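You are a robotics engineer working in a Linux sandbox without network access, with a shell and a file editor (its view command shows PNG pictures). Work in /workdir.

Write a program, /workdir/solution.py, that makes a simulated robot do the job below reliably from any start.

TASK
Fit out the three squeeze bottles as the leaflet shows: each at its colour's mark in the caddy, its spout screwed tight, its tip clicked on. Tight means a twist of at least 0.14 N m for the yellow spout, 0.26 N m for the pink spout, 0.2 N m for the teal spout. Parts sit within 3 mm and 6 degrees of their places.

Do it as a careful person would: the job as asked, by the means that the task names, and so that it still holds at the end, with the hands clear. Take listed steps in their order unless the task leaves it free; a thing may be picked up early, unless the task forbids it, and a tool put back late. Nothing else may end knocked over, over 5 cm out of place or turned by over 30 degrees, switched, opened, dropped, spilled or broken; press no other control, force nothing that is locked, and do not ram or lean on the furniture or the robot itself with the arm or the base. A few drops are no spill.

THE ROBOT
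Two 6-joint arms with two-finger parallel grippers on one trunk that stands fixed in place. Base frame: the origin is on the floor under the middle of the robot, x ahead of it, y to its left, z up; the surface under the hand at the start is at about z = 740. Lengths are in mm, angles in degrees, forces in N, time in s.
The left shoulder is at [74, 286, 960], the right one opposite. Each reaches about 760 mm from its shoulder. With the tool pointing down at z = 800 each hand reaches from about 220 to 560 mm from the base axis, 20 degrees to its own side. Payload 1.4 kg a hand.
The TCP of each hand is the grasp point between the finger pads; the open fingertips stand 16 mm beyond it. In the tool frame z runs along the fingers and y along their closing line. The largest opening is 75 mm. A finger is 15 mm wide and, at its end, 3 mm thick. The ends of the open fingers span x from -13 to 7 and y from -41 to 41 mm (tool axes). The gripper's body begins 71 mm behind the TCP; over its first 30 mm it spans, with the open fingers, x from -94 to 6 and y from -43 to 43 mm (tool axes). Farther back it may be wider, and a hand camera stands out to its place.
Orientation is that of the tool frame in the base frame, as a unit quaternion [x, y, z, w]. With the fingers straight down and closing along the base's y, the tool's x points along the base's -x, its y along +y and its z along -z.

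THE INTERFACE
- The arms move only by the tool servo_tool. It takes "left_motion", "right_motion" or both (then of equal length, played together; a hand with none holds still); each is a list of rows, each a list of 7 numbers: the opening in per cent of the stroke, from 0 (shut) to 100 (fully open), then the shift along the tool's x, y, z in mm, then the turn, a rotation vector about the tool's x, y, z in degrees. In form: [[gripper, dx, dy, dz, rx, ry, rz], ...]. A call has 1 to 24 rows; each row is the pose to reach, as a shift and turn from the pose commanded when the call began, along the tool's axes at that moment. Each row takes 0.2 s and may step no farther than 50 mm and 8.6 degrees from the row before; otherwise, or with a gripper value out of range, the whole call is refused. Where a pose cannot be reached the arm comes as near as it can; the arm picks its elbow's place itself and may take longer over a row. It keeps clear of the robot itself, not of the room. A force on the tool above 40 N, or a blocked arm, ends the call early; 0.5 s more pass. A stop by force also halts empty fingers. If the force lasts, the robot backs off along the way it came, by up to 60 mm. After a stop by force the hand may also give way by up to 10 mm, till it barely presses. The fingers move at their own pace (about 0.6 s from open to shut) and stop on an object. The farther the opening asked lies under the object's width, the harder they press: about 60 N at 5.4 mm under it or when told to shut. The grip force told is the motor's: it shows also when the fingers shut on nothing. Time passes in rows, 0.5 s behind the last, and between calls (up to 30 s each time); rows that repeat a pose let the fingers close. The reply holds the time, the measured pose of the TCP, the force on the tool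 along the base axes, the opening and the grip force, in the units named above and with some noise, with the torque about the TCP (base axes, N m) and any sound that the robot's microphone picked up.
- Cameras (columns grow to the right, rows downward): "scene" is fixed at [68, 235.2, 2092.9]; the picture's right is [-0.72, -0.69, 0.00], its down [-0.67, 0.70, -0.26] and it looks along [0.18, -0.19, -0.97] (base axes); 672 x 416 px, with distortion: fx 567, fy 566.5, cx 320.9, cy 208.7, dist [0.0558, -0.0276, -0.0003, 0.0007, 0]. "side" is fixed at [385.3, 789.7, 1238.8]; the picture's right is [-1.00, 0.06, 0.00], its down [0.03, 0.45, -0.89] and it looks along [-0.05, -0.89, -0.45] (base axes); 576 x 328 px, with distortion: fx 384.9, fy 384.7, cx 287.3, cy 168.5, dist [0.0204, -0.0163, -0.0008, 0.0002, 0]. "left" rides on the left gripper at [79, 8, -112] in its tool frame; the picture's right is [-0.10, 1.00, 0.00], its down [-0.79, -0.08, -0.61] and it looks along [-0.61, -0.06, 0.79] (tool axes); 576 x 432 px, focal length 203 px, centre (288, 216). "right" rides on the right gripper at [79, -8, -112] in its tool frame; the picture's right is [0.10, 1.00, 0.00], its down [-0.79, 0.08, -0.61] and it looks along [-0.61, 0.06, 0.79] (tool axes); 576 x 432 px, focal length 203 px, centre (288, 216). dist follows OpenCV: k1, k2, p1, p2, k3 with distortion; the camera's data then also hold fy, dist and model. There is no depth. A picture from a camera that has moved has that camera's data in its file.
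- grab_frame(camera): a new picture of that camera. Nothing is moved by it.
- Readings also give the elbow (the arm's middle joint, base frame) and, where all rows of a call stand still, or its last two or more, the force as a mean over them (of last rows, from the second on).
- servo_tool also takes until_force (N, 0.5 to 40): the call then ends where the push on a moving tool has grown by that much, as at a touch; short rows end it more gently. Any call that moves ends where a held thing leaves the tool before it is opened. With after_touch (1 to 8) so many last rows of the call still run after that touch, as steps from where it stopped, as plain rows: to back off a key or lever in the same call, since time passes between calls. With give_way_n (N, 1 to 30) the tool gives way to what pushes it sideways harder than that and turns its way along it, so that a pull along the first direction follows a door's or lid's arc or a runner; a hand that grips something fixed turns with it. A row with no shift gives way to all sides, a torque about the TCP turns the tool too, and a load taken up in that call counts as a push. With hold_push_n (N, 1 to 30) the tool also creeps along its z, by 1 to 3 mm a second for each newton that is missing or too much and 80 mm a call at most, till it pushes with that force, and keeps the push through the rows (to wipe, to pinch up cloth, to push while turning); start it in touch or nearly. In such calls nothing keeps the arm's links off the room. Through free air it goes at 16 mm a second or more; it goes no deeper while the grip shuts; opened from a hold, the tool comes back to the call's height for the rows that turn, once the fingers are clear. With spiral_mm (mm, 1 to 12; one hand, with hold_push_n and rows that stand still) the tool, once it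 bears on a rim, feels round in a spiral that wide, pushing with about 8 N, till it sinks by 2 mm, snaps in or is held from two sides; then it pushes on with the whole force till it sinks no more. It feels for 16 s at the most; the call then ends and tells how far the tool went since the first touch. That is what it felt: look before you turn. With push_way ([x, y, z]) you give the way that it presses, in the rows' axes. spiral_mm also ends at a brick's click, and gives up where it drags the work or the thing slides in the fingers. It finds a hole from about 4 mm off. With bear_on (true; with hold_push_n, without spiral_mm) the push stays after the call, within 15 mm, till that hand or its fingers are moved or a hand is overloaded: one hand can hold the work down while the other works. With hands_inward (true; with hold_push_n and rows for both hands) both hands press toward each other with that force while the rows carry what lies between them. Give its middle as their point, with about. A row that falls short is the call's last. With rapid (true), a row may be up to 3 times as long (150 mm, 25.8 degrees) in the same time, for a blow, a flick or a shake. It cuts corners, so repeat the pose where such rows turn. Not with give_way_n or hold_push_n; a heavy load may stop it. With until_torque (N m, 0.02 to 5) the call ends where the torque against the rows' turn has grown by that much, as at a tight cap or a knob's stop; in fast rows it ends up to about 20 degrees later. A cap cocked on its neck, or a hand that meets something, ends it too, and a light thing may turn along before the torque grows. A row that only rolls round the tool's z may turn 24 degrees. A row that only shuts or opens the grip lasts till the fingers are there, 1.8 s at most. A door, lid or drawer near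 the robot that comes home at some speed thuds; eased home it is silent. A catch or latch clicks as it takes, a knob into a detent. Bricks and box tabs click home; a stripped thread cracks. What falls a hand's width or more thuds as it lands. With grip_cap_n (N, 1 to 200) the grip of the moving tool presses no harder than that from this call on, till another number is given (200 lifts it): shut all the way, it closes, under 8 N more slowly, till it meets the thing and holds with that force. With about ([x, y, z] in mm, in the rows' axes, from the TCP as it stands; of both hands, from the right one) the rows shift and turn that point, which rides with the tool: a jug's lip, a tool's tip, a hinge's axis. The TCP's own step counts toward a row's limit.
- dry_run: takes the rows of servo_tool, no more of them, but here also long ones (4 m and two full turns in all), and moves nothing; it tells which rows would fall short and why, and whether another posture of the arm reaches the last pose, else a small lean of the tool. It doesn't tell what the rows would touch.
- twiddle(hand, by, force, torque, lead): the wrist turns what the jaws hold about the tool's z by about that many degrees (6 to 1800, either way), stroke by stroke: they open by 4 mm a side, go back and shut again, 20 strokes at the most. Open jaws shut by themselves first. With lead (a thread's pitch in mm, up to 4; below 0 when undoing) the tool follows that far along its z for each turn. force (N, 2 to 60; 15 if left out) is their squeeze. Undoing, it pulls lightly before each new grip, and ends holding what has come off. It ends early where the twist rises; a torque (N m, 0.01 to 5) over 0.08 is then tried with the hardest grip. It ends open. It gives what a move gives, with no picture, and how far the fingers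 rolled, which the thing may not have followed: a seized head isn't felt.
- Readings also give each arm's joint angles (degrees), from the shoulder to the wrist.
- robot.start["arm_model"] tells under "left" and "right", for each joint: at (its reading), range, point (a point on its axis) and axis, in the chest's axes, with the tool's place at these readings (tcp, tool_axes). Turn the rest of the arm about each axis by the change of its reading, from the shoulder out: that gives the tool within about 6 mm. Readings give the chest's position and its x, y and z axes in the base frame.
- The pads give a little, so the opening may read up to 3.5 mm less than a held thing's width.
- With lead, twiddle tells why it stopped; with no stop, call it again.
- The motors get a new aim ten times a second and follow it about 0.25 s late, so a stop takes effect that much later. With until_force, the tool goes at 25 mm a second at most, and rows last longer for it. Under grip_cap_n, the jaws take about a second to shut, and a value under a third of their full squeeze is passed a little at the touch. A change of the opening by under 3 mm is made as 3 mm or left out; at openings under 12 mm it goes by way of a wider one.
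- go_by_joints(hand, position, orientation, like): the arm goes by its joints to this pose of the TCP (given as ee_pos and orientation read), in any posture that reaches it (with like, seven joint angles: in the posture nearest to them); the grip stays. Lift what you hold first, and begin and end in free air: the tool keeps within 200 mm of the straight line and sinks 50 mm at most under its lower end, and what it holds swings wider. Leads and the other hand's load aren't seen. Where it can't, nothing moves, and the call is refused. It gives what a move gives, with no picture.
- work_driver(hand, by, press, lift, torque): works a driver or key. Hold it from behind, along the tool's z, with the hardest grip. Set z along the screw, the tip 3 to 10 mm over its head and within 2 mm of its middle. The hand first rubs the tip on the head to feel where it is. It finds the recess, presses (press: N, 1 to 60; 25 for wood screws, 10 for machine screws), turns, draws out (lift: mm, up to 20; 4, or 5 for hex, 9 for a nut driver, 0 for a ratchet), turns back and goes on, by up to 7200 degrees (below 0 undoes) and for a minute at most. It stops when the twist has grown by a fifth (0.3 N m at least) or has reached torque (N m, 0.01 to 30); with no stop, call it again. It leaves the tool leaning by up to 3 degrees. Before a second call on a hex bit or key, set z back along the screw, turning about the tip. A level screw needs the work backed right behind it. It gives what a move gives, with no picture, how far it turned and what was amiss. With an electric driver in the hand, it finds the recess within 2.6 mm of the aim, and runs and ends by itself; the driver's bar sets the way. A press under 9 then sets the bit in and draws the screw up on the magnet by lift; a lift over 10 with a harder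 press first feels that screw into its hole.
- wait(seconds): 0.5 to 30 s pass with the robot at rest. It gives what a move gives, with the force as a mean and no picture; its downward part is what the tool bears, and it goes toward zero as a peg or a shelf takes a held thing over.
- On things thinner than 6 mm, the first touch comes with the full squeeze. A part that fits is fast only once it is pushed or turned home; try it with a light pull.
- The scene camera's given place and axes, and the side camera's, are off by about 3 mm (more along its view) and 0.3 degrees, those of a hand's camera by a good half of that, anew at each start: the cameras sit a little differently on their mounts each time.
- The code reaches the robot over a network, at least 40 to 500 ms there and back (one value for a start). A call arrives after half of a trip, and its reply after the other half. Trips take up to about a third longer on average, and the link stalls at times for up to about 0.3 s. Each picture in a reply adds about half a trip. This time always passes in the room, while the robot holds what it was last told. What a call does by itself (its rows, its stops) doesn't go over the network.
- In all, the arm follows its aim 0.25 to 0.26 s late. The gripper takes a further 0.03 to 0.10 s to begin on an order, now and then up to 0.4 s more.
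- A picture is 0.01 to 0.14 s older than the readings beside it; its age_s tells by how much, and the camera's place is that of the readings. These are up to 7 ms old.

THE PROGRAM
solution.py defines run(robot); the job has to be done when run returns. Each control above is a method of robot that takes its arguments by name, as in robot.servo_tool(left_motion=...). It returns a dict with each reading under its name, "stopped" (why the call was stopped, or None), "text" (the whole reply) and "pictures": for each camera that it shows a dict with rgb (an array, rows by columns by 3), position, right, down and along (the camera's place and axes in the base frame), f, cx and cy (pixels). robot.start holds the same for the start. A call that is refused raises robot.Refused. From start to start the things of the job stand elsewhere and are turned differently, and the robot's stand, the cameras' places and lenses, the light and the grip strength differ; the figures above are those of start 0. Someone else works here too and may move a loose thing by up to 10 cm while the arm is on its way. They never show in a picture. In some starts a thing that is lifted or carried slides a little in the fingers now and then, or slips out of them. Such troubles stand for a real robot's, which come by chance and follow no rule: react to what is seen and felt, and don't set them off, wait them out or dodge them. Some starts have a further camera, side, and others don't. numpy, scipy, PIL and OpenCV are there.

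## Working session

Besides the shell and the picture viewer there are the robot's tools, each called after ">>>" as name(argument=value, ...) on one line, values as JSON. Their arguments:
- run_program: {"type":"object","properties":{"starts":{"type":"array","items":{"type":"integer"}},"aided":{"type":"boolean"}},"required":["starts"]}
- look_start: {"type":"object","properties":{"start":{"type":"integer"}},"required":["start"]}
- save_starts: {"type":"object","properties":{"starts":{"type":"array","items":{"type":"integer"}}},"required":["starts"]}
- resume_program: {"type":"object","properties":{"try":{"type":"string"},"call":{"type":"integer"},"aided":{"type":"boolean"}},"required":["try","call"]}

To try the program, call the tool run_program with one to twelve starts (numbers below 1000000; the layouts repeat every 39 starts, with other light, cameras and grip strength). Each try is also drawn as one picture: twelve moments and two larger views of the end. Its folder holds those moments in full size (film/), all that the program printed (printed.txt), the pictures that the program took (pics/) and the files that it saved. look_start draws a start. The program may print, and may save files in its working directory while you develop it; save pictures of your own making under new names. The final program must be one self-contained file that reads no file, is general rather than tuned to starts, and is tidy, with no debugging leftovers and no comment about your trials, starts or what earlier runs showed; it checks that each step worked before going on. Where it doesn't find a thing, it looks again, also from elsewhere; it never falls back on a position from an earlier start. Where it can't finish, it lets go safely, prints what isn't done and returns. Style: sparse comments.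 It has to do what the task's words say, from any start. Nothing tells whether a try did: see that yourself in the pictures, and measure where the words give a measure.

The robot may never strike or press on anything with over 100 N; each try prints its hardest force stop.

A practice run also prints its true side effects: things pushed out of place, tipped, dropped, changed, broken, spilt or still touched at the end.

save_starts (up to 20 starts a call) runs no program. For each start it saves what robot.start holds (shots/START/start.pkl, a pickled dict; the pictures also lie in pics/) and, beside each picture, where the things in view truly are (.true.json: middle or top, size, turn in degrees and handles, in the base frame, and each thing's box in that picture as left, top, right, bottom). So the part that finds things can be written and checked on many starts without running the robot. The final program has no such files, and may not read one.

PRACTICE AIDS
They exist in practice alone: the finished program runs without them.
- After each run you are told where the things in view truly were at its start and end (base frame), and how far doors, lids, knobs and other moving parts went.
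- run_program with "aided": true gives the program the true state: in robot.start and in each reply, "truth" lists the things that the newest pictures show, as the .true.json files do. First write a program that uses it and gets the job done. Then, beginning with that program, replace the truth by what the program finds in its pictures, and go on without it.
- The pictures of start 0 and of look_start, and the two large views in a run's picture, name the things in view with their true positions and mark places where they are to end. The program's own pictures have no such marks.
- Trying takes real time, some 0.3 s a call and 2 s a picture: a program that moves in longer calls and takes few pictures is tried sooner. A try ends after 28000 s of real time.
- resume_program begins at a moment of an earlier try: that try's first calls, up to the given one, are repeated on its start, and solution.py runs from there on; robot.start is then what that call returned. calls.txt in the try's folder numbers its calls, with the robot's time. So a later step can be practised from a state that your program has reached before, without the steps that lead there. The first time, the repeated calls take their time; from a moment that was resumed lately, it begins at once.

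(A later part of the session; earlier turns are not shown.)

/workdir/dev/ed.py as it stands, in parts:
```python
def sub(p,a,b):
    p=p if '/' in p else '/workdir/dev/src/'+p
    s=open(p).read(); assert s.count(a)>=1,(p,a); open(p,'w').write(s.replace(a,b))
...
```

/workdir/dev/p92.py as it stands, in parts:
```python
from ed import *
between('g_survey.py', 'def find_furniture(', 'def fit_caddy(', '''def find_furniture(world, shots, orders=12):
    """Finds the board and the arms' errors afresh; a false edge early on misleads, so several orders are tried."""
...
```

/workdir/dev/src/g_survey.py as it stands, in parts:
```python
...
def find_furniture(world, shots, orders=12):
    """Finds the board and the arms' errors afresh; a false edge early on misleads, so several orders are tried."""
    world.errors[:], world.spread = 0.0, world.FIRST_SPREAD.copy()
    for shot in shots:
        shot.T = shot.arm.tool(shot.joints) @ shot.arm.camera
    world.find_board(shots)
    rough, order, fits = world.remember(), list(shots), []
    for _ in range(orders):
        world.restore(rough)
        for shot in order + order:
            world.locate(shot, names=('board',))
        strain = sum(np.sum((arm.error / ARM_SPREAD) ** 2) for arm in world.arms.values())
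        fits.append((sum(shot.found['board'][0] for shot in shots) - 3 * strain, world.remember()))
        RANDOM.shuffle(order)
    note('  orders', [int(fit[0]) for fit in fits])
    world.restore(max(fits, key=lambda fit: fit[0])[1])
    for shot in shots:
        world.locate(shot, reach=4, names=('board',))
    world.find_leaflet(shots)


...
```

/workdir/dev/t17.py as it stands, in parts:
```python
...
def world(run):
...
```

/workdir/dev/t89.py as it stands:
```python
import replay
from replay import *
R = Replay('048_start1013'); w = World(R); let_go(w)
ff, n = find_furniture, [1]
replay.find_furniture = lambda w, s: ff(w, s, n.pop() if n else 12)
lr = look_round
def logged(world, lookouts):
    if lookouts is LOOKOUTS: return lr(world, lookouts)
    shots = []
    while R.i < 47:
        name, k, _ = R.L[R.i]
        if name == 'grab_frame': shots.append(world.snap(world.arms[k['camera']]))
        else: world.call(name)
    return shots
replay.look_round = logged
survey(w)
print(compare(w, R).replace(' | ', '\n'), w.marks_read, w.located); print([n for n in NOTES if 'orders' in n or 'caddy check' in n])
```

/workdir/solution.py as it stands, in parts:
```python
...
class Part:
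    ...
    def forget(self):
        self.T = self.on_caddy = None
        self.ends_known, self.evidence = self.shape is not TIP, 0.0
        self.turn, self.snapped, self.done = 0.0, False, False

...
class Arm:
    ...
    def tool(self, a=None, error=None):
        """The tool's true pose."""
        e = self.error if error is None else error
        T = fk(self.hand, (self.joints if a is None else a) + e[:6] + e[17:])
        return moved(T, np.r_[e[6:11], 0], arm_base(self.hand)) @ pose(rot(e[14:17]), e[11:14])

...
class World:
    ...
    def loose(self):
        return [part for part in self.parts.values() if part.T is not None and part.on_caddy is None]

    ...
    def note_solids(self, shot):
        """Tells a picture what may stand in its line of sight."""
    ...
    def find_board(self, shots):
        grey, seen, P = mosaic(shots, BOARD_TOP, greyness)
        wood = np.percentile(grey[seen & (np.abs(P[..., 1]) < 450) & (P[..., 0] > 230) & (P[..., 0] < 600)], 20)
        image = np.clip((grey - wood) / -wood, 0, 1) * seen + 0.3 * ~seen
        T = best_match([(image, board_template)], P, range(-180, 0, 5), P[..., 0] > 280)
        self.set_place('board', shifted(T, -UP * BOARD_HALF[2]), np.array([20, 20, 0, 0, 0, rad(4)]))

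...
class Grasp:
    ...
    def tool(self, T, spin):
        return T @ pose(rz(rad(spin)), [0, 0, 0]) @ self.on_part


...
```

>>> run_program(starts=[2001,2002,2003,2004,2005,2006,2007,2008,2009,2010,2011,2012], aided=true)

```text
start 2001: the program ran to its end; ended at 50 s after 24 calls; force stops 0; side effects: none; picture: runs/049_start2001/film.png
truly, at the start (base frame, mm): bottle caddy middle [500.0, -40.0, 767.0], turned -90.0 degrees; yellow squeeze bottle middle [535.0, 123.0, 801.0], turned 78.0 degrees; pink squeeze bottle middle [505.0, 299.0, 761.0], turned 179.0 degrees; teal squeeze bottle middle [301.0, 147.0, 761.0], turned 93.0 degrees; yellow spout middle [507.0, -352.0, 752.0], turned 116.0 degrees; yellow tip middle [433.0, -78.0, 755.0], turned 64.0 degrees; pink spout middle [387.0, -274.0, 765.0], turned 94.0 degrees; pink tip middle [374.0, -24.0, 755.0], turned 36.0 degrees; teal spout middle [543.0, -219.0, 765.0], turned 34.0 degrees; teal tip middle [375.0, -57.0, 755.0], turned 94.0 degrees; bottle board middle [465.0, -40.0, 744.0], turned -90.0 degrees
truly, at the end (base frame, mm): bottle caddy middle [500.0, -40.0, 767.0], turned -90.0 degrees; yellow squeeze bottle middle [535.0, 123.0, 801.0], turned 78.0 degrees; pink squeeze bottle middle [505.0, 299.0, 761.0], turned 179.0 degrees; teal squeeze bottle middle [301.0, 147.0, 761.0], turned 93.0 degrees; yellow spout middle [507.0, -352.0, 752.0], turned 116.0 degrees; yellow tip middle [433.0, -78.0, 755.0], turned 64.0 degrees; pink spout middle [387.0, -274.0, 765.0], turned 94.0 degrees; pink tip middle [374.0, -24.0, 755.0], turned 36.0 degrees; teal spout middle [543.0, -219.0, 765.0], turned 34.0 degrees; teal tip middle [375.0, -57.0, 755.0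], turned 94.0 degrees; bottle board middle [465.0, -40.0, 744.0], turned -90.0 degrees; bottle leaflet middle [781.0, -20.0, 873.0], turned -99.0 degrees
max 1.6 [] True caddy 1.0 0.0 ['0.66'] ['  orders [1735, 1733, 1738, 1749, 1745, 1732, 1736, 1728, 1731, 1743, 1719, 1738]']

start 2002: the program ran to its end; ended at 49 s after 24 calls; force stops 0; side effects: none; picture: runs/049_start2002/film.png
truly, at the start (base frame, mm): bottle caddy middle [408.0, -10.0, 767.0], turned -72.0 degrees; yellow squeeze bottle middle [510.0, 139.0, 761.0], turned -90.0 degrees; pink squeeze bottle middle [336.0, 192.0, 801.0], turned 120.0 degrees; teal squeeze bottle middle [265.0, 180.0, 801.0], turned 99.0 degrees; yellow spout middle [359.0, -354.0, 752.0], turned 92.0 degrees; yellow tip middle [311.0, -78.0, 755.0], turned -55.0 degrees; pink spout middle [310.0, -222.0, 765.0], turned 93.0 degrees; pink tip middle [291.0, 85.0, 755.0], turned 137.0 degrees; teal spout middle [393.0, -194.0, 765.0], turned 122.0 degrees; teal tip middle [267.0, -25.0, 755.0], turned -64.0 degrees; bottle board middle [360.0, -7.0, 744.0], turned -88.0 degrees
truly, at the end (base frame, mm): bottle caddy middle [408.0, -10.0, 767.0], turned -72.0 degrees; yellow squeeze bottle middle [510.0, 139.0, 761.0], turned -90.0 degrees; pink squeeze bottle middle [336.0, 192.0, 801.0], turned 120.0 degrees; teal squeeze bottle middle [265.0, 180.0, 801.0], turned 99.0 degrees; yellow spout middle [359.0, -354.0, 752.0], turned 92.0 degrees; yellow tip middle [311.0, -78.0, 755.0], turned -55.0 degrees; pink spout middle [310.0, -222.0, 765.0], turned 93.0 degrees; pink tip middle [291.0, 85.0, 755.0], turned 137.0 degrees; teal spout middle [393.0, -194.0, 765.0], turned 122.0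 degrees; teal tip middle [267.0, -25.0, 755.0], turned -64.0 degrees; bottle board middle [360.0, -7.0, 744.0], turned -88.0 degrees; bottle leaflet middle [669.0, 28.0, 873.0], turned -110.0 degrees
max 2.9 [] True caddy 1.1 0.1 ['0.71'] ['  orders [1484, 1490, 1497, 1488, 1497, 1474, 1493, 1489, 1486, 1489, 1359, 1477]']

start 2003: the program ran to its end; ended at 43 s after 24 calls; force stops 0; side effects: none; picture: runs/049_start2003/film.png
truly, at the start (base frame, mm): bottle caddy middle [439.0, 71.0, 767.0], turned -88.0 degrees; yellow squeeze bottle middle [425.0, 227.0, 801.0], turned -143.0 degrees; pink squeeze bottle middle [386.0, 402.0, 761.0], turned -178.0 degrees; teal squeeze bottle middle [326.0, 280.0, 801.0], turned 171.0 degrees; yellow spout middle [430.0, -242.0, 752.0], turned -92.0 degrees; yellow tip middle [368.0, 31.0, 755.0], turned -18.0 degrees; pink spout middle [337.0, -95.0, 765.0], turned -65.0 degrees; pink tip middle [348.0, 115.0, 755.0], turned 23.0 degrees; teal spout middle [515.0, -77.0, 755.0], turned -73.0 degrees; teal tip middle [316.0, 63.0, 755.0], turned 84.0 degrees; bottle board middle [404.0, 69.0, 744.0], turned -88.0 degrees; bottle leaflet middle [722.0, -46.0, 873.0], turned -80.0 degrees
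truly, at the end (base frame, mm): bottle caddy middle [439.0, 71.0, 767.0], turned -88.0 degrees; yellow squeeze bottle middle [425.0, 227.0, 801.0], turned -143.0 degrees; pink squeeze bottle middle [386.0, 402.0, 761.0], turned -178.0 degrees; teal squeeze bottle middle [326.0, 280.0, 801.0], turned 171.0 degrees; yellow spout middle [430.0, -242.0, 752.0], turned -92.0 degrees; yellow tip middle [368.0, 31.0, 755.0], turned -18.0 degrees; pink spout middle [337.0, -95.0, 765.0], turned -65.0 degrees; pink tip middle [348.0, 115.0, 755.0], turned 23.0 degrees; teal spout middle [515.0, -77.0, 755.0], turned -73.0 degrees; teal tip middle [316.0, 63.0, 755.0], turned 84.0 degrees; bottle board middle [404.0, 69.0, 744.0], turned -88.0 degrees; bottle leaflet middle [722.0, -46.0, 873.0], turned -80.0 degrees
max 3.4 [] True caddy 1.6 -0.1 ['0.66'] ['  orders [1650, 1647, 1651, 1654, 1589, 1663, 1640, 1645, 1653, 1649, 1652, 1641]']

start 2004: the program ran to its end; ended at 45 s after 24 calls; force stops 0; side effects: none; picture: runs/049_start2004/film.png
truly, at the start (base frame, mm): bottle caddy middle [422.0, 51.0, 767.0], turned -89.0 degrees; yellow squeeze bottle middle [455.0, 209.0, 801.0], turned -138.0 degrees; pink squeeze bottle middle [442.0, 334.0, 801.0], turned 103.0 degrees; teal squeeze bottle middle [267.0, 259.0, 801.0], turned 24.0 degrees; yellow spout middle [350.0, -256.0, 752.0], turned 134.0 degrees; yellow tip middle [256.0, -17.0, 750.0], turned -156.0 degrees; pink spout middle [304.0, -70.0, 765.0], turned 63.0 degrees; pink tip middle [342.0, 161.0, 755.0], turned -59.0 degrees; teal spout middle [425.0, -153.0, 765.0], turned 11.0 degrees; teal tip middle [274.0, 36.0, 755.0], turned -3.0 degrees; bottle board middle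 [365.0, 60.0, 744.0], turned -90.0 degrees; bottle leaflet middle [659.0, 108.0, 873.0], turned -101.0 degrees
truly, at the end (base frame, mm): bottle caddy middle [422.0, 51.0, 767.0], turned -89.0 degrees; yellow squeeze bottle middle [455.0, 209.0, 801.0], turned -138.0 degrees; pink squeeze bottle middle [442.0, 334.0, 801.0], turned 103.0 degrees; teal squeeze bottle middle [267.0, 259.0, 801.0], turned 24.0 degrees; yellow spout middle [350.0, -256.0, 752.0], turned 134.0 degrees; yellow tip middle [256.0, -17.0, 750.0], turned -156.0 degrees; pink spout middle [304.0, -70.0, 765.0], turned 63.0 degrees; pink tip middle [342.0, 161.0, 755.0], turned -59.0 degrees; teal spout middle [425.0, -153.0, 765.0], turned 11.0 degrees; teal tip middle [274.0, 36.0, 755.0], turned -3.0 degrees; bottle board middle [365.0, 60.0, 744.0], turned -90.0 degrees; bottle leaflet middle [659.0, 108.0, 873.0], turned -101.0 degrees
max 1.8 [] True caddy 0.8 -0.3 ['0.78'] ['  orders [1473, 1483, 1473, 1477, 1472, 1481, 1472, 1484, 1489, 1477, 1472, 1480]']

start 2005: the program ran to its end; ended at 43 s after 24 calls; force stops 0; side effects: none; picture: runs/049_start2005/film.png
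truly, at the start (base frame, mm): bottle caddy middle [473.0, -15.0, 767.0], turned 132.0 degrees; yellow squeeze bottle middle [497.0, 147.0, 801.0], turned -175.0 degrees; pink squeeze bottle middle [521.0, 238.0, 801.0], turned -52.0 degrees; teal squeeze bottle middle [332.0, 201.0, 801.0], turned 18.0 degrees; yellow spout middle [484.0, -259.0, 765.0], turned 166.0 degrees; yellow tip middle [354.0, -63.0, 758.0], turned -92.0 degrees; pink spout middle [400.0, -202.0, 765.0], turned -111.0 degrees; pink tip middle [302.0, 60.0, 749.0], turned 151.0 degrees; teal spout middle [472.0, -157.0, 765.0], turned 62.0 degrees; teal tip middle [319.0, -43.0, 755.0], turned 56.0 degrees; bottle board middle [416.0, 6.0, 744.0], turned -92.0 degrees
truly, at the end (base frame, mm): bottle caddy middle [473.0, -15.0, 767.0], turned 132.0 degrees; yellow squeeze bottle middle [497.0, 147.0, 801.0], turned -175.0 degrees; pink squeeze bottle middle [521.0, 238.0, 801.0], turned -52.0 degrees; teal squeeze bottle middle [332.0, 201.0, 801.0], turned 18.0 degrees; yellow spout middle [484.0, -259.0, 765.0], turned 166.0 degrees; yellow tip middle [354.0, -63.0, 758.0], turned -92.0 degrees; pink spout middle [400.0, -202.0, 765.0], turned -111.0 degrees; pink tip middle [302.0, 60.0, 749.0], turned 151.0 degrees; teal spout middle [472.0, -157.0, 765.0], turned 62.0 degrees; teal tip middle [319.0, -43.0, 755.0], turned 56.0 degrees; bottle board middle [416.0, 6.0, 744.0], turned -92.0 degrees; bottle leaflet middle [725.0, 39.0, 873.0], turned -91.0 degrees
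max 1.7 [] True caddy 0.5 0.2 ['0.78'] ['  orders [1662, 1670, 1664, 1673, 1677, 1664, 1659, 1663, 1669, 1662, 1663, 1656]']

start 2006: the program ran to its end; ended at 41 s after 24 calls; force stops 0; side effects: none; picture: runs/049_start2006/film.png
truly, at the start (base frame, mm): bottle caddy middle [397.0, 112.0, 767.0], turned -89.0 degrees; yellow squeeze bottle middle [405.0, 266.0, 801.0], turned -32.0 degrees; pink squeeze bottle middle [433.0, 356.0, 801.0], turned -156.0 degrees; teal squeeze bottle middle [313.0, 341.0, 801.0], turned -155.0 degrees; yellow spout middle [532.0, -171.0, 752.0], turned 110.0 degrees; yellow tip middle [303.0, 41.0, 758.0], turned -89.0 degrees; pink spout middle [319.0, -2.0, 765.0], turned 177.0 degrees; pink tip middle [262.0, 138.0, 755.0], turned -65.0 degrees; teal spout middle [385.0, -66.0, 765.0], turned 126.0 degrees; teal tip middle [245.0, 43.0, 749.0], turned -165.0 degrees; bottle board middle [362.0, 111.0, 744.0], turned -89.0 degrees; bottle leaflet middle [683.0, 75.0, 873.0], turned -83.0 degrees
truly, at the end (base frame, mm): bottle caddy middle [397.0, 112.0, 767.0], turned -89.0 degrees; yellow squeeze bottle middle [405.0, 266.0, 801.0], turned -32.0 degrees; pink squeeze bottle middle [433.0, 356.0, 801.0], turned -156.0 degrees; teal squeeze bottle middle [313.0, 341.0, 801.0], turned -155.0 degrees; yellow spout middle [532.0, -171.0, 752.0], turned 110.0 degrees; yellow tip middle [303.0, 41.0, 758.0], turned -89.0 degrees; pink spout middle [319.0, -2.0, 765.0], turned 177.0 degrees; pink tip middle [262.0, 138.0, 755.0], turned -65.0 degrees; teal spout middle [385.0, -66.0, 765.0], turned 126.0 degrees; teal tip middle [245.0, 43.0, 749.0], turned -165.0 degrees; bottle board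 middle [362.0, 111.0, 744.0], turned -89.0 degrees; bottle leaflet middle [683.0, 75.0, 873.0], turned -83.0 degrees
max 3.0 [] True caddy 1.1 0.0 ['0.82'] ['  orders [1740, 1739, 1741, 1738, 1740, 1742, 1743, 1735, 1740, 1730, 1728, 1741]']

start 2007: the program ran to its end; ended at 41 s after 24 calls; force stops 0; side effects: none; picture: runs/049_start2007/film.png
truly, at the start (base frame, mm): bottle caddy middle [500.0, -40.0, 767.0], turned -90.0 degrees; yellow squeeze bottle middle [497.0, 148.0, 801.0], turned 160.0 degrees; pink squeeze bottle middle [487.0, 219.0, 801.0], turned -179.0 degrees; teal squeeze bottle middle [412.0, 191.0, 801.0], turned 102.0 degrees; yellow spout middle [474.0, -380.0, 752.0], turned -127.0 degrees; yellow tip middle [343.0, -129.0, 746.0], turned -134.0 degrees; pink spout middle [451.0, -238.0, 765.0], turned 156.0 degrees; pink tip middle [434.0, 40.0, 755.0], turned -116.0 degrees; teal spout middle [542.0, -239.0, 765.0], turned 158.0 degrees; teal tip middle [432.0, -15.0, 755.0], turned 24.0 degrees; bottle board middle [465.0, -40.0, 744.0], turned -90.0 degrees
truly, at the end (base frame, mm): bottle caddy middle [500.0, -40.0, 767.0], turned -90.0 degrees; yellow squeeze bottle middle [497.0, 148.0, 801.0], turned 160.0 degrees; pink squeeze bottle middle [487.0, 219.0, 801.0], turned -179.0 degrees; teal squeeze bottle middle [412.0, 191.0, 801.0], turned 102.0 degrees; yellow spout middle [474.0, -380.0, 752.0], turned -127.0 degrees; yellow tip middle [343.0, -129.0, 746.0], turned -134.0 degrees; pink spout middle [451.0, -238.0, 765.0], turned 156.0 degrees; pink tip middle [434.0, 40.0, 755.0], turned -116.0 degrees; teal spout middle [542.0, -239.0, 765.0], turned 158.0 degrees; teal tip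 middle [432.0, -15.0, 755.0], turned 24.0 degrees; bottle board middle [465.0, -40.0, 744.0], turned -90.0 degrees; bottle leaflet middle [752.0, 4.0, 873.0], turned -94.0 degrees
max 1.6 [] True caddy 1.0 -0.1 ['0.71'] ['  orders [1707, 1641, 1708, 1613, 1634, 1706, 1714, 1706, 1710, 1629, 1645, 1706]']

start 2008: the program ran to its end; ended at 44 s after 24 calls; force stops 0; side effects: none; picture: runs/049_start2008/film.png
truly, at the start (base frame, mm): bottle caddy middle [450.0, 60.0, 767.0], turned -90.0 degrees; yellow squeeze bottle middle [597.0, 242.0, 761.0], turned 90.0 degrees; pink squeeze bottle middle [403.0, 403.0, 761.0], turned -178.0 degrees; teal squeeze bottle middle [323.0, 295.0, 801.0], turned 136.0 degrees; yellow spout middle [401.0, -226.0, 756.0], turned 169.0 degrees; yellow tip middle [321.0, 20.0, 755.0], turned 14.0 degrees; pink spout middle [355.0, -135.0, 765.0], turned 15.0 degrees; pink tip middle [328.0, 129.0, 755.0], turned -65.0 degrees; teal spout middle [508.0, -78.0, 765.0], turned -4.0 degrees; teal tip middle [352.0, 80.0, 755.0], turned -78.0 degrees; bottle board middle [415.0, 60.0, 744.0], turned -90.0 degrees; bottle leaflet middle [691.0, -56.0, 873.0], turned -95.0 degrees
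truly, at the end (base frame, mm): bottle caddy middle [450.0, 60.0, 767.0], turned -90.0 degrees; yellow squeeze bottle middle [597.0, 242.0, 761.0], turned 90.0 degrees; pink squeeze bottle middle [403.0, 403.0, 761.0], turned -178.0 degrees; teal squeeze bottle middle [323.0, 295.0, 801.0], turned 136.0 degrees; yellow spout middle [401.0, -226.0, 756.0], turned 169.0 degrees; yellow tip middle [321.0, 20.0, 755.0], turned 14.0 degrees; pink spout middle [355.0, -135.0, 765.0], turned 15.0 degrees; pink tip middle [328.0, 129.0, 755.0], turned -65.0 degrees; teal spout middle [508.0, -78.0, 765.0], turned -4.0 degrees; teal tip middle [352.0, 80.0, 755.0], turned -78.0 degrees; bottle board middle [415.0, 60.0, 744.0], turned -90.0 degrees; bottle leaflet middle [691.0, -56.0, 873.0], turned -95.0 degrees
max 5.1 ['yellow bottle 5.1 t89/90', 'yellow tip 2.0 t109/88'] True caddy 1.0 -0.0 ['0.73'] ['  orders [1661, 1640, 1646, 1642, 1633, 1629, 1642, 1654, 1658, 1633, 1628, 1657]']

start 2009: the program ran to its end; ended at 43 s after 24 calls; force stops 0; side effects: none; picture: runs/049_start2009/film.png
truly, at the start (base frame, mm): bottle caddy middle [450.0, -40.0, 767.0], turned -90.0 degrees; yellow squeeze bottle middle [498.0, 103.0, 801.0], turned 28.0 degrees; pink squeeze bottle middle [474.0, 178.0, 801.0], turned 104.0 degrees; teal squeeze bottle middle [397.0, 147.0, 801.0], turned 74.0 degrees; yellow spout middle [446.0, -359.0, 752.0], turned -152.0 degrees; yellow tip middle [330.0, -99.0, 755.0], turned 0.0 degrees; pink spout middle [326.0, -189.0, 765.0], turned 134.0 degrees; pink tip middle [303.0, -6.0, 746.0], turned 99.0 degrees; teal spout middle [462.0, -173.0, 765.0], turned 180.0 degrees; teal tip middle [353.0, -19.0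, 755.0], turned 30.0 degrees; bottle board middle [415.0, -40.0, 744.0], turned -90.0 degrees; bottle leaflet middle [666.0, -164.0, 873.0], turned -91.0 degrees
truly, at the end (base frame, mm): bottle caddy middle [450.0, -40.0, 767.0], turned -90.0 degrees; yellow squeeze bottle middle [498.0, 103.0, 801.0], turned 28.0 degrees; pink squeeze bottle middle [474.0, 178.0, 801.0], turned 104.0 degrees; teal squeeze bottle middle [397.0, 147.0, 801.0], turned 74.0 degrees; yellow spout middle [446.0, -359.0, 752.0], turned -152.0 degrees; yellow tip middle [330.0, -99.0, 755.0], turned 0.0 degrees; pink spout middle [326.0, -189.0, 765.0], turned 134.0 degrees; pink tip middle [303.0, -6.0, 746.0], turned 99.0 degrees; teal spout middle [462.0, -173.0, 765.0], turned 180.0 degrees; teal tip middle [353.0, -19.0, 755.0], turned 30.0 degrees; bottle board middle [415.0, -40.0, 744.0], turned -90.0 degrees; bottle leaflet middle [666.0, -164.0, 873.0], turned -91.0 degrees
max 1.6 [] True caddy 1.0 -0.1 ['0.68'] ['  orders [1544, 1309, 1476, 1567, 1577, 1572, 1536, 1584, 1566, 1572, 1546, 1578]']

start 2010: the program ran to its end; ended at 40 s after 24 calls; force stops 0; side effects: none; picture: runs/049_start2010/film.png
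truly, at the start (base frame, mm): bottle caddy middle [474.0, -93.0, 767.0], turned -80.0 degrees; yellow squeeze bottle middle [576.0, 82.0, 761.0], turned 89.0 degrees; pink squeeze bottle middle [474.0, 183.0, 801.0], turned -37.0 degrees; teal squeeze bottle middle [358.0, 179.0, 801.0], turned 16.0 degrees; yellow spout middle [479.0, -354.0, 765.0], turned -164.0 degrees; yellow tip middle [346.0, -142.0, 758.0], turned -91.0 degrees; pink spout middle [338.0, -224.0, 765.0], turned -76.0 degrees; pink tip middle [296.0, -31.0, 746.0], turned 167.0 degrees; teal spout middle [415.0, -257.0, 765.0], turned 33.0 degrees; teal tip middle [386.0, -69.0, 755.0], turned 17.0 degrees; bottle board middle [407.0, -73.0, 744.0], turned -91.0 degrees
truly, at the end (base frame, mm): bottle caddy middle [474.0, -93.0, 767.0], turned -80.0 degrees; yellow squeeze bottle middle [576.0, 82.0, 761.0], turned 89.0 degrees; pink squeeze bottle middle [474.0, 183.0, 801.0], turned -37.0 degrees; teal squeeze bottle middle [358.0, 179.0, 801.0], turned 16.0 degrees; yellow spout middle [479.0, -354.0, 765.0], turned -164.0 degrees; yellow tip middle [346.0, -142.0, 758.0], turned -91.0 degrees; pink spout middle [338.0, -224.0, 765.0], turned -76.0 degrees; pink tip middle [296.0, -31.0, 746.0], turned 167.0 degrees; teal spout middle [415.0, -257.0, 765.0], turned 33.0 degrees; teal tip middle [386.0, -69.0, 755.0], turned 17.0 degrees; bottle board middle [407.0, -73.0, 744.0], turned -91.0 degrees; bottle leaflet middle [714.0, -185.0, 873.0], turned -97.0 degrees
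max 2.0 [] True caddy 1.1 -0.2 ['0.76'] ['  orders [1674, 1678, 1663, 1676, 1667, 1680, 1672, 1683, 1680, 1682, 1671, 1677]']

start 2011: the program ran to its end; ended at 42 s after 24 calls; force stops 0; side effects: none; picture: runs/049_start2011/film.png
truly, at the start (base frame, mm): bottle caddy middle [397.0, 54.0, 767.0], turned -90.0 degrees; yellow squeeze bottle middle [408.0, 219.0, 801.0], turned -90.0 degrees; pink squeeze bottle middle [518.0, 298.0, 761.0], turned -83.0 degrees; teal squeeze bottle middle [362.0, 294.0, 801.0], turned -63.0 degrees; yellow spout middle [475.0, -235.0, 752.0], turned 99.0 degrees; yellow tip middle [288.0, 4.0, 755.0], turned -57.0 degrees; pink spout middle [298.0, -103.0, 765.0], turned 23.0 degrees; pink tip middle [273.0, 82.0, 755.0], turned 14.0 degrees; teal spout middle [449.0, -119.0, 765.0], turned -83.0 degrees; teal tip middle [339.0, 48.0, 755.0], turned -4.0 degrees; bottle board middle [362.0, 54.0, 744.0], turned -90.0 degrees; bottle leaflet middle [676.0, 32.0, 873.0], turned -75.0 degrees
truly, at the end (base frame, mm): bottle caddy middle [397.0, 54.0, 767.0], turned -90.0 degrees; yellow squeeze bottle middle [408.0, 219.0, 801.0], turned -90.0 degrees; pink squeeze bottle middle [518.0, 298.0, 761.0], turned -83.0 degrees; teal squeeze bottle middle [362.0, 294.0, 801.0], turned -63.0 degrees; yellow spout middle [475.0, -235.0, 752.0], turned 99.0 degrees; yellow tip middle [288.0, 4.0, 755.0], turned -57.0 degrees; pink spout middle [298.0, -103.0, 765.0], turned 23.0 degrees; pink tip middle [273.0, 82.0, 755.0], turned 14.0 degrees; teal spout middle [449.0, -119.0, 765.0], turned -83.0 degrees; teal tip middle [339.0, 48.0, 755.0], turned -4.0 degrees; bottle board middle [362.0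, 54.0, 744.0], turned -90.0 degrees; bottle leaflet middle [676.0, 32.0, 873.0], turned -75.0 degrees
max 2.8 [] True caddy 1.0 0.0 ['0.83'] ['  orders [1762, 1762, 1711, 1758, 1746, 1755, 1750, 1754, 1750, 1754, 1749, 1753]']

start 2012: the program ran to its end; ended at 40 s after 24 calls; force stops 0; side effects: none; picture: runs/049_start2012/film.png
truly, at the start (base frame, mm): bottle caddy middle [450.0, 60.0, 767.0], turned -90.0 degrees; yellow squeeze bottle middle [513.0, 229.0, 801.0], turned 177.0 degrees; pink squeeze bottle middle [574.0, 294.0, 761.0], turned -94.0 degrees; teal squeeze bottle middle [347.0, 325.0, 801.0], turned 23.0 degrees; yellow spout middle [440.0, -185.0, 765.0], turned -84.0 degrees; yellow tip middle [355.0, -10.0, 758.0], turned -90.0 degrees; pink spout middle [373.0, -156.0, 765.0], turned 107.0 degrees; pink tip middle [377.0, 182.0, 755.0], turned -73.0 degrees; teal spout middle [555.0, -128.0, 751.0], turned 16.0 degrees; teal tip middle [387.0, 30.0, 755.0], turned 17.0 degrees; bottle board middle [415.0, 60.0, 744.0], turned -90.0 degrees; bottle leaflet middle [710.0, 148.0, 873.0], turned -97.0 degrees
truly, at the end (base frame, mm): bottle caddy middle [450.0, 60.0, 767.0], turned -90.0 degrees; yellow squeeze bottle middle [513.0, 229.0, 801.0], turned 177.0 degrees; pink squeeze bottle middle [574.0, 294.0, 761.0], turned -94.0 degrees; teal squeeze bottle middle [347.0, 325.0, 801.0], turned 23.0 degrees; yellow spout middle [440.0, -185.0, 765.0], turned -84.0 degrees; yellow tip middle [355.0, -10.0, 758.0], turned -90.0 degrees; pink spout middle [373.0, -156.0, 765.0], turned 107.0 degrees; pink tip middle [377.0, 182.0, 755.0], turned -73.0 degrees; teal spout middle [555.0, -128.0,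 751.0], turned 16.0 degrees; teal tip middle [387.0, 30.0, 755.0], turned 17.0 degrees; bottle board middle [415.0, 60.0, 744.0], turned -90.0 degrees; bottle leaflet middle [710.0, 148.0, 873.0], turned -97.0 degrees
max 1.6 [] True caddy 0.9 -0.1 ['0.73'] ['  orders [1841, 1835, 1825, 1841, 1705, 1676, 1838, 1842, 1845, 1853, 1839, 1848]']
```

```bash
cd /workdir/dev; cat > p93.py <<'EOF'
from ed import *
sub('g_survey.py', '''    for shot in shots:
        shot.T = shot.arm.tool(shot.joints) @ shot.arm.camera
    world.find_board(shots)
''', '''    for part in world.loose():
        part.forget()
    for shot in shots:
        shot.T = shot.arm.tool(shot.joints) @ shot.arm.camera
        world.note_solids(shot)
    world.find_board(shots)
''')
EOF
python p93.py; OMP_NUM_THREADS=1 timeout 200 python t89.py; OMP_NUM_THREADS=1 timeout 100 python t88.py 0 20; python final.py; cp ../solution.py final_050.py; diff final_047.py ../solution.py
```

```text
pink bottle: 0.68 [ 1.   0.6 -0. ] t90/90
yellow bottle: 0.71 [-0.6  0.3  0.4] t0/0
teal bottle: 0.71 [-1.   0.2  0.3] t0/0
pink spout: 0.78 [-0.3 -0.2 -0.4] t90/90
yellow spout: 0.70 [ 1.2 -0.9 -0.7] t90/90
teal spout: 0.72 [ 0.3  0.  -0.2] t89/90
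pink tip: 0.69 [-0.9 -0.8 -0.2] t90/90
yellow tip: 0.64 [-0.5  1.1 -0.2] t90/90
teal tip: 0.68 [-0.7 -0.3  0.1] t90/90
caddy [-0.5 -0.  -0.5] yaw -0.4 t0/0 True True
['  orders [1198]', '  caddy check 249 2560', '  caddy check 303 2542', '  caddy check 775 2549', '  caddy check 253 2538', '  caddy check 248 2493', '  orders [2306, 2292, 2335, 2326, 2312, 2311, 2303, 2318, 2291, 2317, 2317, 2301]', '  caddy check 2058 3587', '  caddy check 2641 3602']
048_start1013 25 max 1.5 mean 0.93 (old 1.5 0.88) [] True caddy 0.7 -0.3 ['0.76'] 9s
s/029_start62 25 max 2.5 mean 1.04 (old 3.0 1.17) [] True caddy 1.1 -0.1 ['0.71'] 10s
/033_start128 26 max 2.7 mean 1.05 (old 2.7 1.34) [] True caddy 1.1 -0.0 ['0.77'] 11s
undefined set()
unused set()
unread attributes set()
2798 lines; over 120/130/140: 0 0 0
1028a1029
>     FIRST_SPREAD = np.diag(np.r_[ARM_SPREAD, ARM_SPREAD, np.full(12, 1e-4)] ** 2)
1032,1033c1033
<         self.errors = np.zeros(58)
<         self.spread = np.diag(np.r_[ARM_SPREAD, ARM_SPREAD, np.full(12, 1e-4)] ** 2)
---
>         self.errors, self.spread = np.zeros(58), self.FIRST_SPREAD.copy()
1038c1038,1039
<         self.station, self.carried_to, self.marks_read, self.finished = None, [], False, False
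---
>         self.station, self.carried_to = None, []
>         self.located = self.marks_read = self.finished = False
1515c1516
< WELL_SEEN = 0.6  # share of the caddy's outline
---
> WELL_SEEN, BARELY_SEEN = 0.6, 0.4  # shares of the caddy's outline
1532c1533,1540
< def find_furniture(world, shots):
---
> def find_furniture(world, shots, orders=12):
>     """Finds the board and the arms' errors afresh; a false edge early on misleads, so several orders are tried."""
>     world.errors[:], world.spread = 0.0, world.FIRST_SPREAD.copy()
>     for part in world.loose():
>         part.forget()
>     for shot in shots:
>         shot.T = shot.arm.tool(shot.joints) @ shot.arm.camera
>         world.note_solids(shot)
1534,1535c1542,1552
<     for shot in shots + shots:
<         world.locate(shot)
---
>     rough, order, fits = world.remember(), list(shots), []
>     for _ in range(orders):
>         world.restore(rough)
>         for shot in order + order:
>             world.locate(shot, names=('board',))
>         strain = sum(np.sum((arm.error / ARM_SPREAD) ** 2) for arm in world.arms.values())
>         fits.append((sum(shot.found['board'][0] for shot in shots) - 3 * strain, world.remember()))
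>         RANDOM.shuffle(order)
>     world.restore(max(fits, key=lambda fit: fit[0])[1])
>     for shot in shots:
>         world.locate(shot, reach=4, names=('board',))
1548c1565
<     """Finds the caddy anew, unless the pictures show it about where it was."""
---
>     """Finds the caddy anew, unless it is about where it was; tells whether the pictures bear it out."""
1555c1572
<             return
---
>             return True
1565c1582
<     _, best = max(fits, key=lambda fit: fit[0])
---
>     share, best = max(fits, key=lambda fit: fit[0])
1569a1587
>     return share > BARELY_SEEN
1600c1618
<         if world.places['board'] is None:
---
>         if not world.located:
1602c1620
<         find_caddy(world, shots)
---
>         world.located = find_caddy(world, shots)
1605c1623
<         world.marks_read = world.marks_read or world.read_marks(shots)
---
>         world.marks_read = world.located and (world.marks_read or world.read_marks(shots))
1609c1627
<         missing += [] if world.marks_read else ['the marks on the caddy']
---
>         missing += [] if world.marks_read else ['the caddy with its marks']
2700c2718
<         raise Trouble('the marks on the caddy cannot be read')
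---
>         raise Trouble('the caddy with its marks cannot be made out')
```

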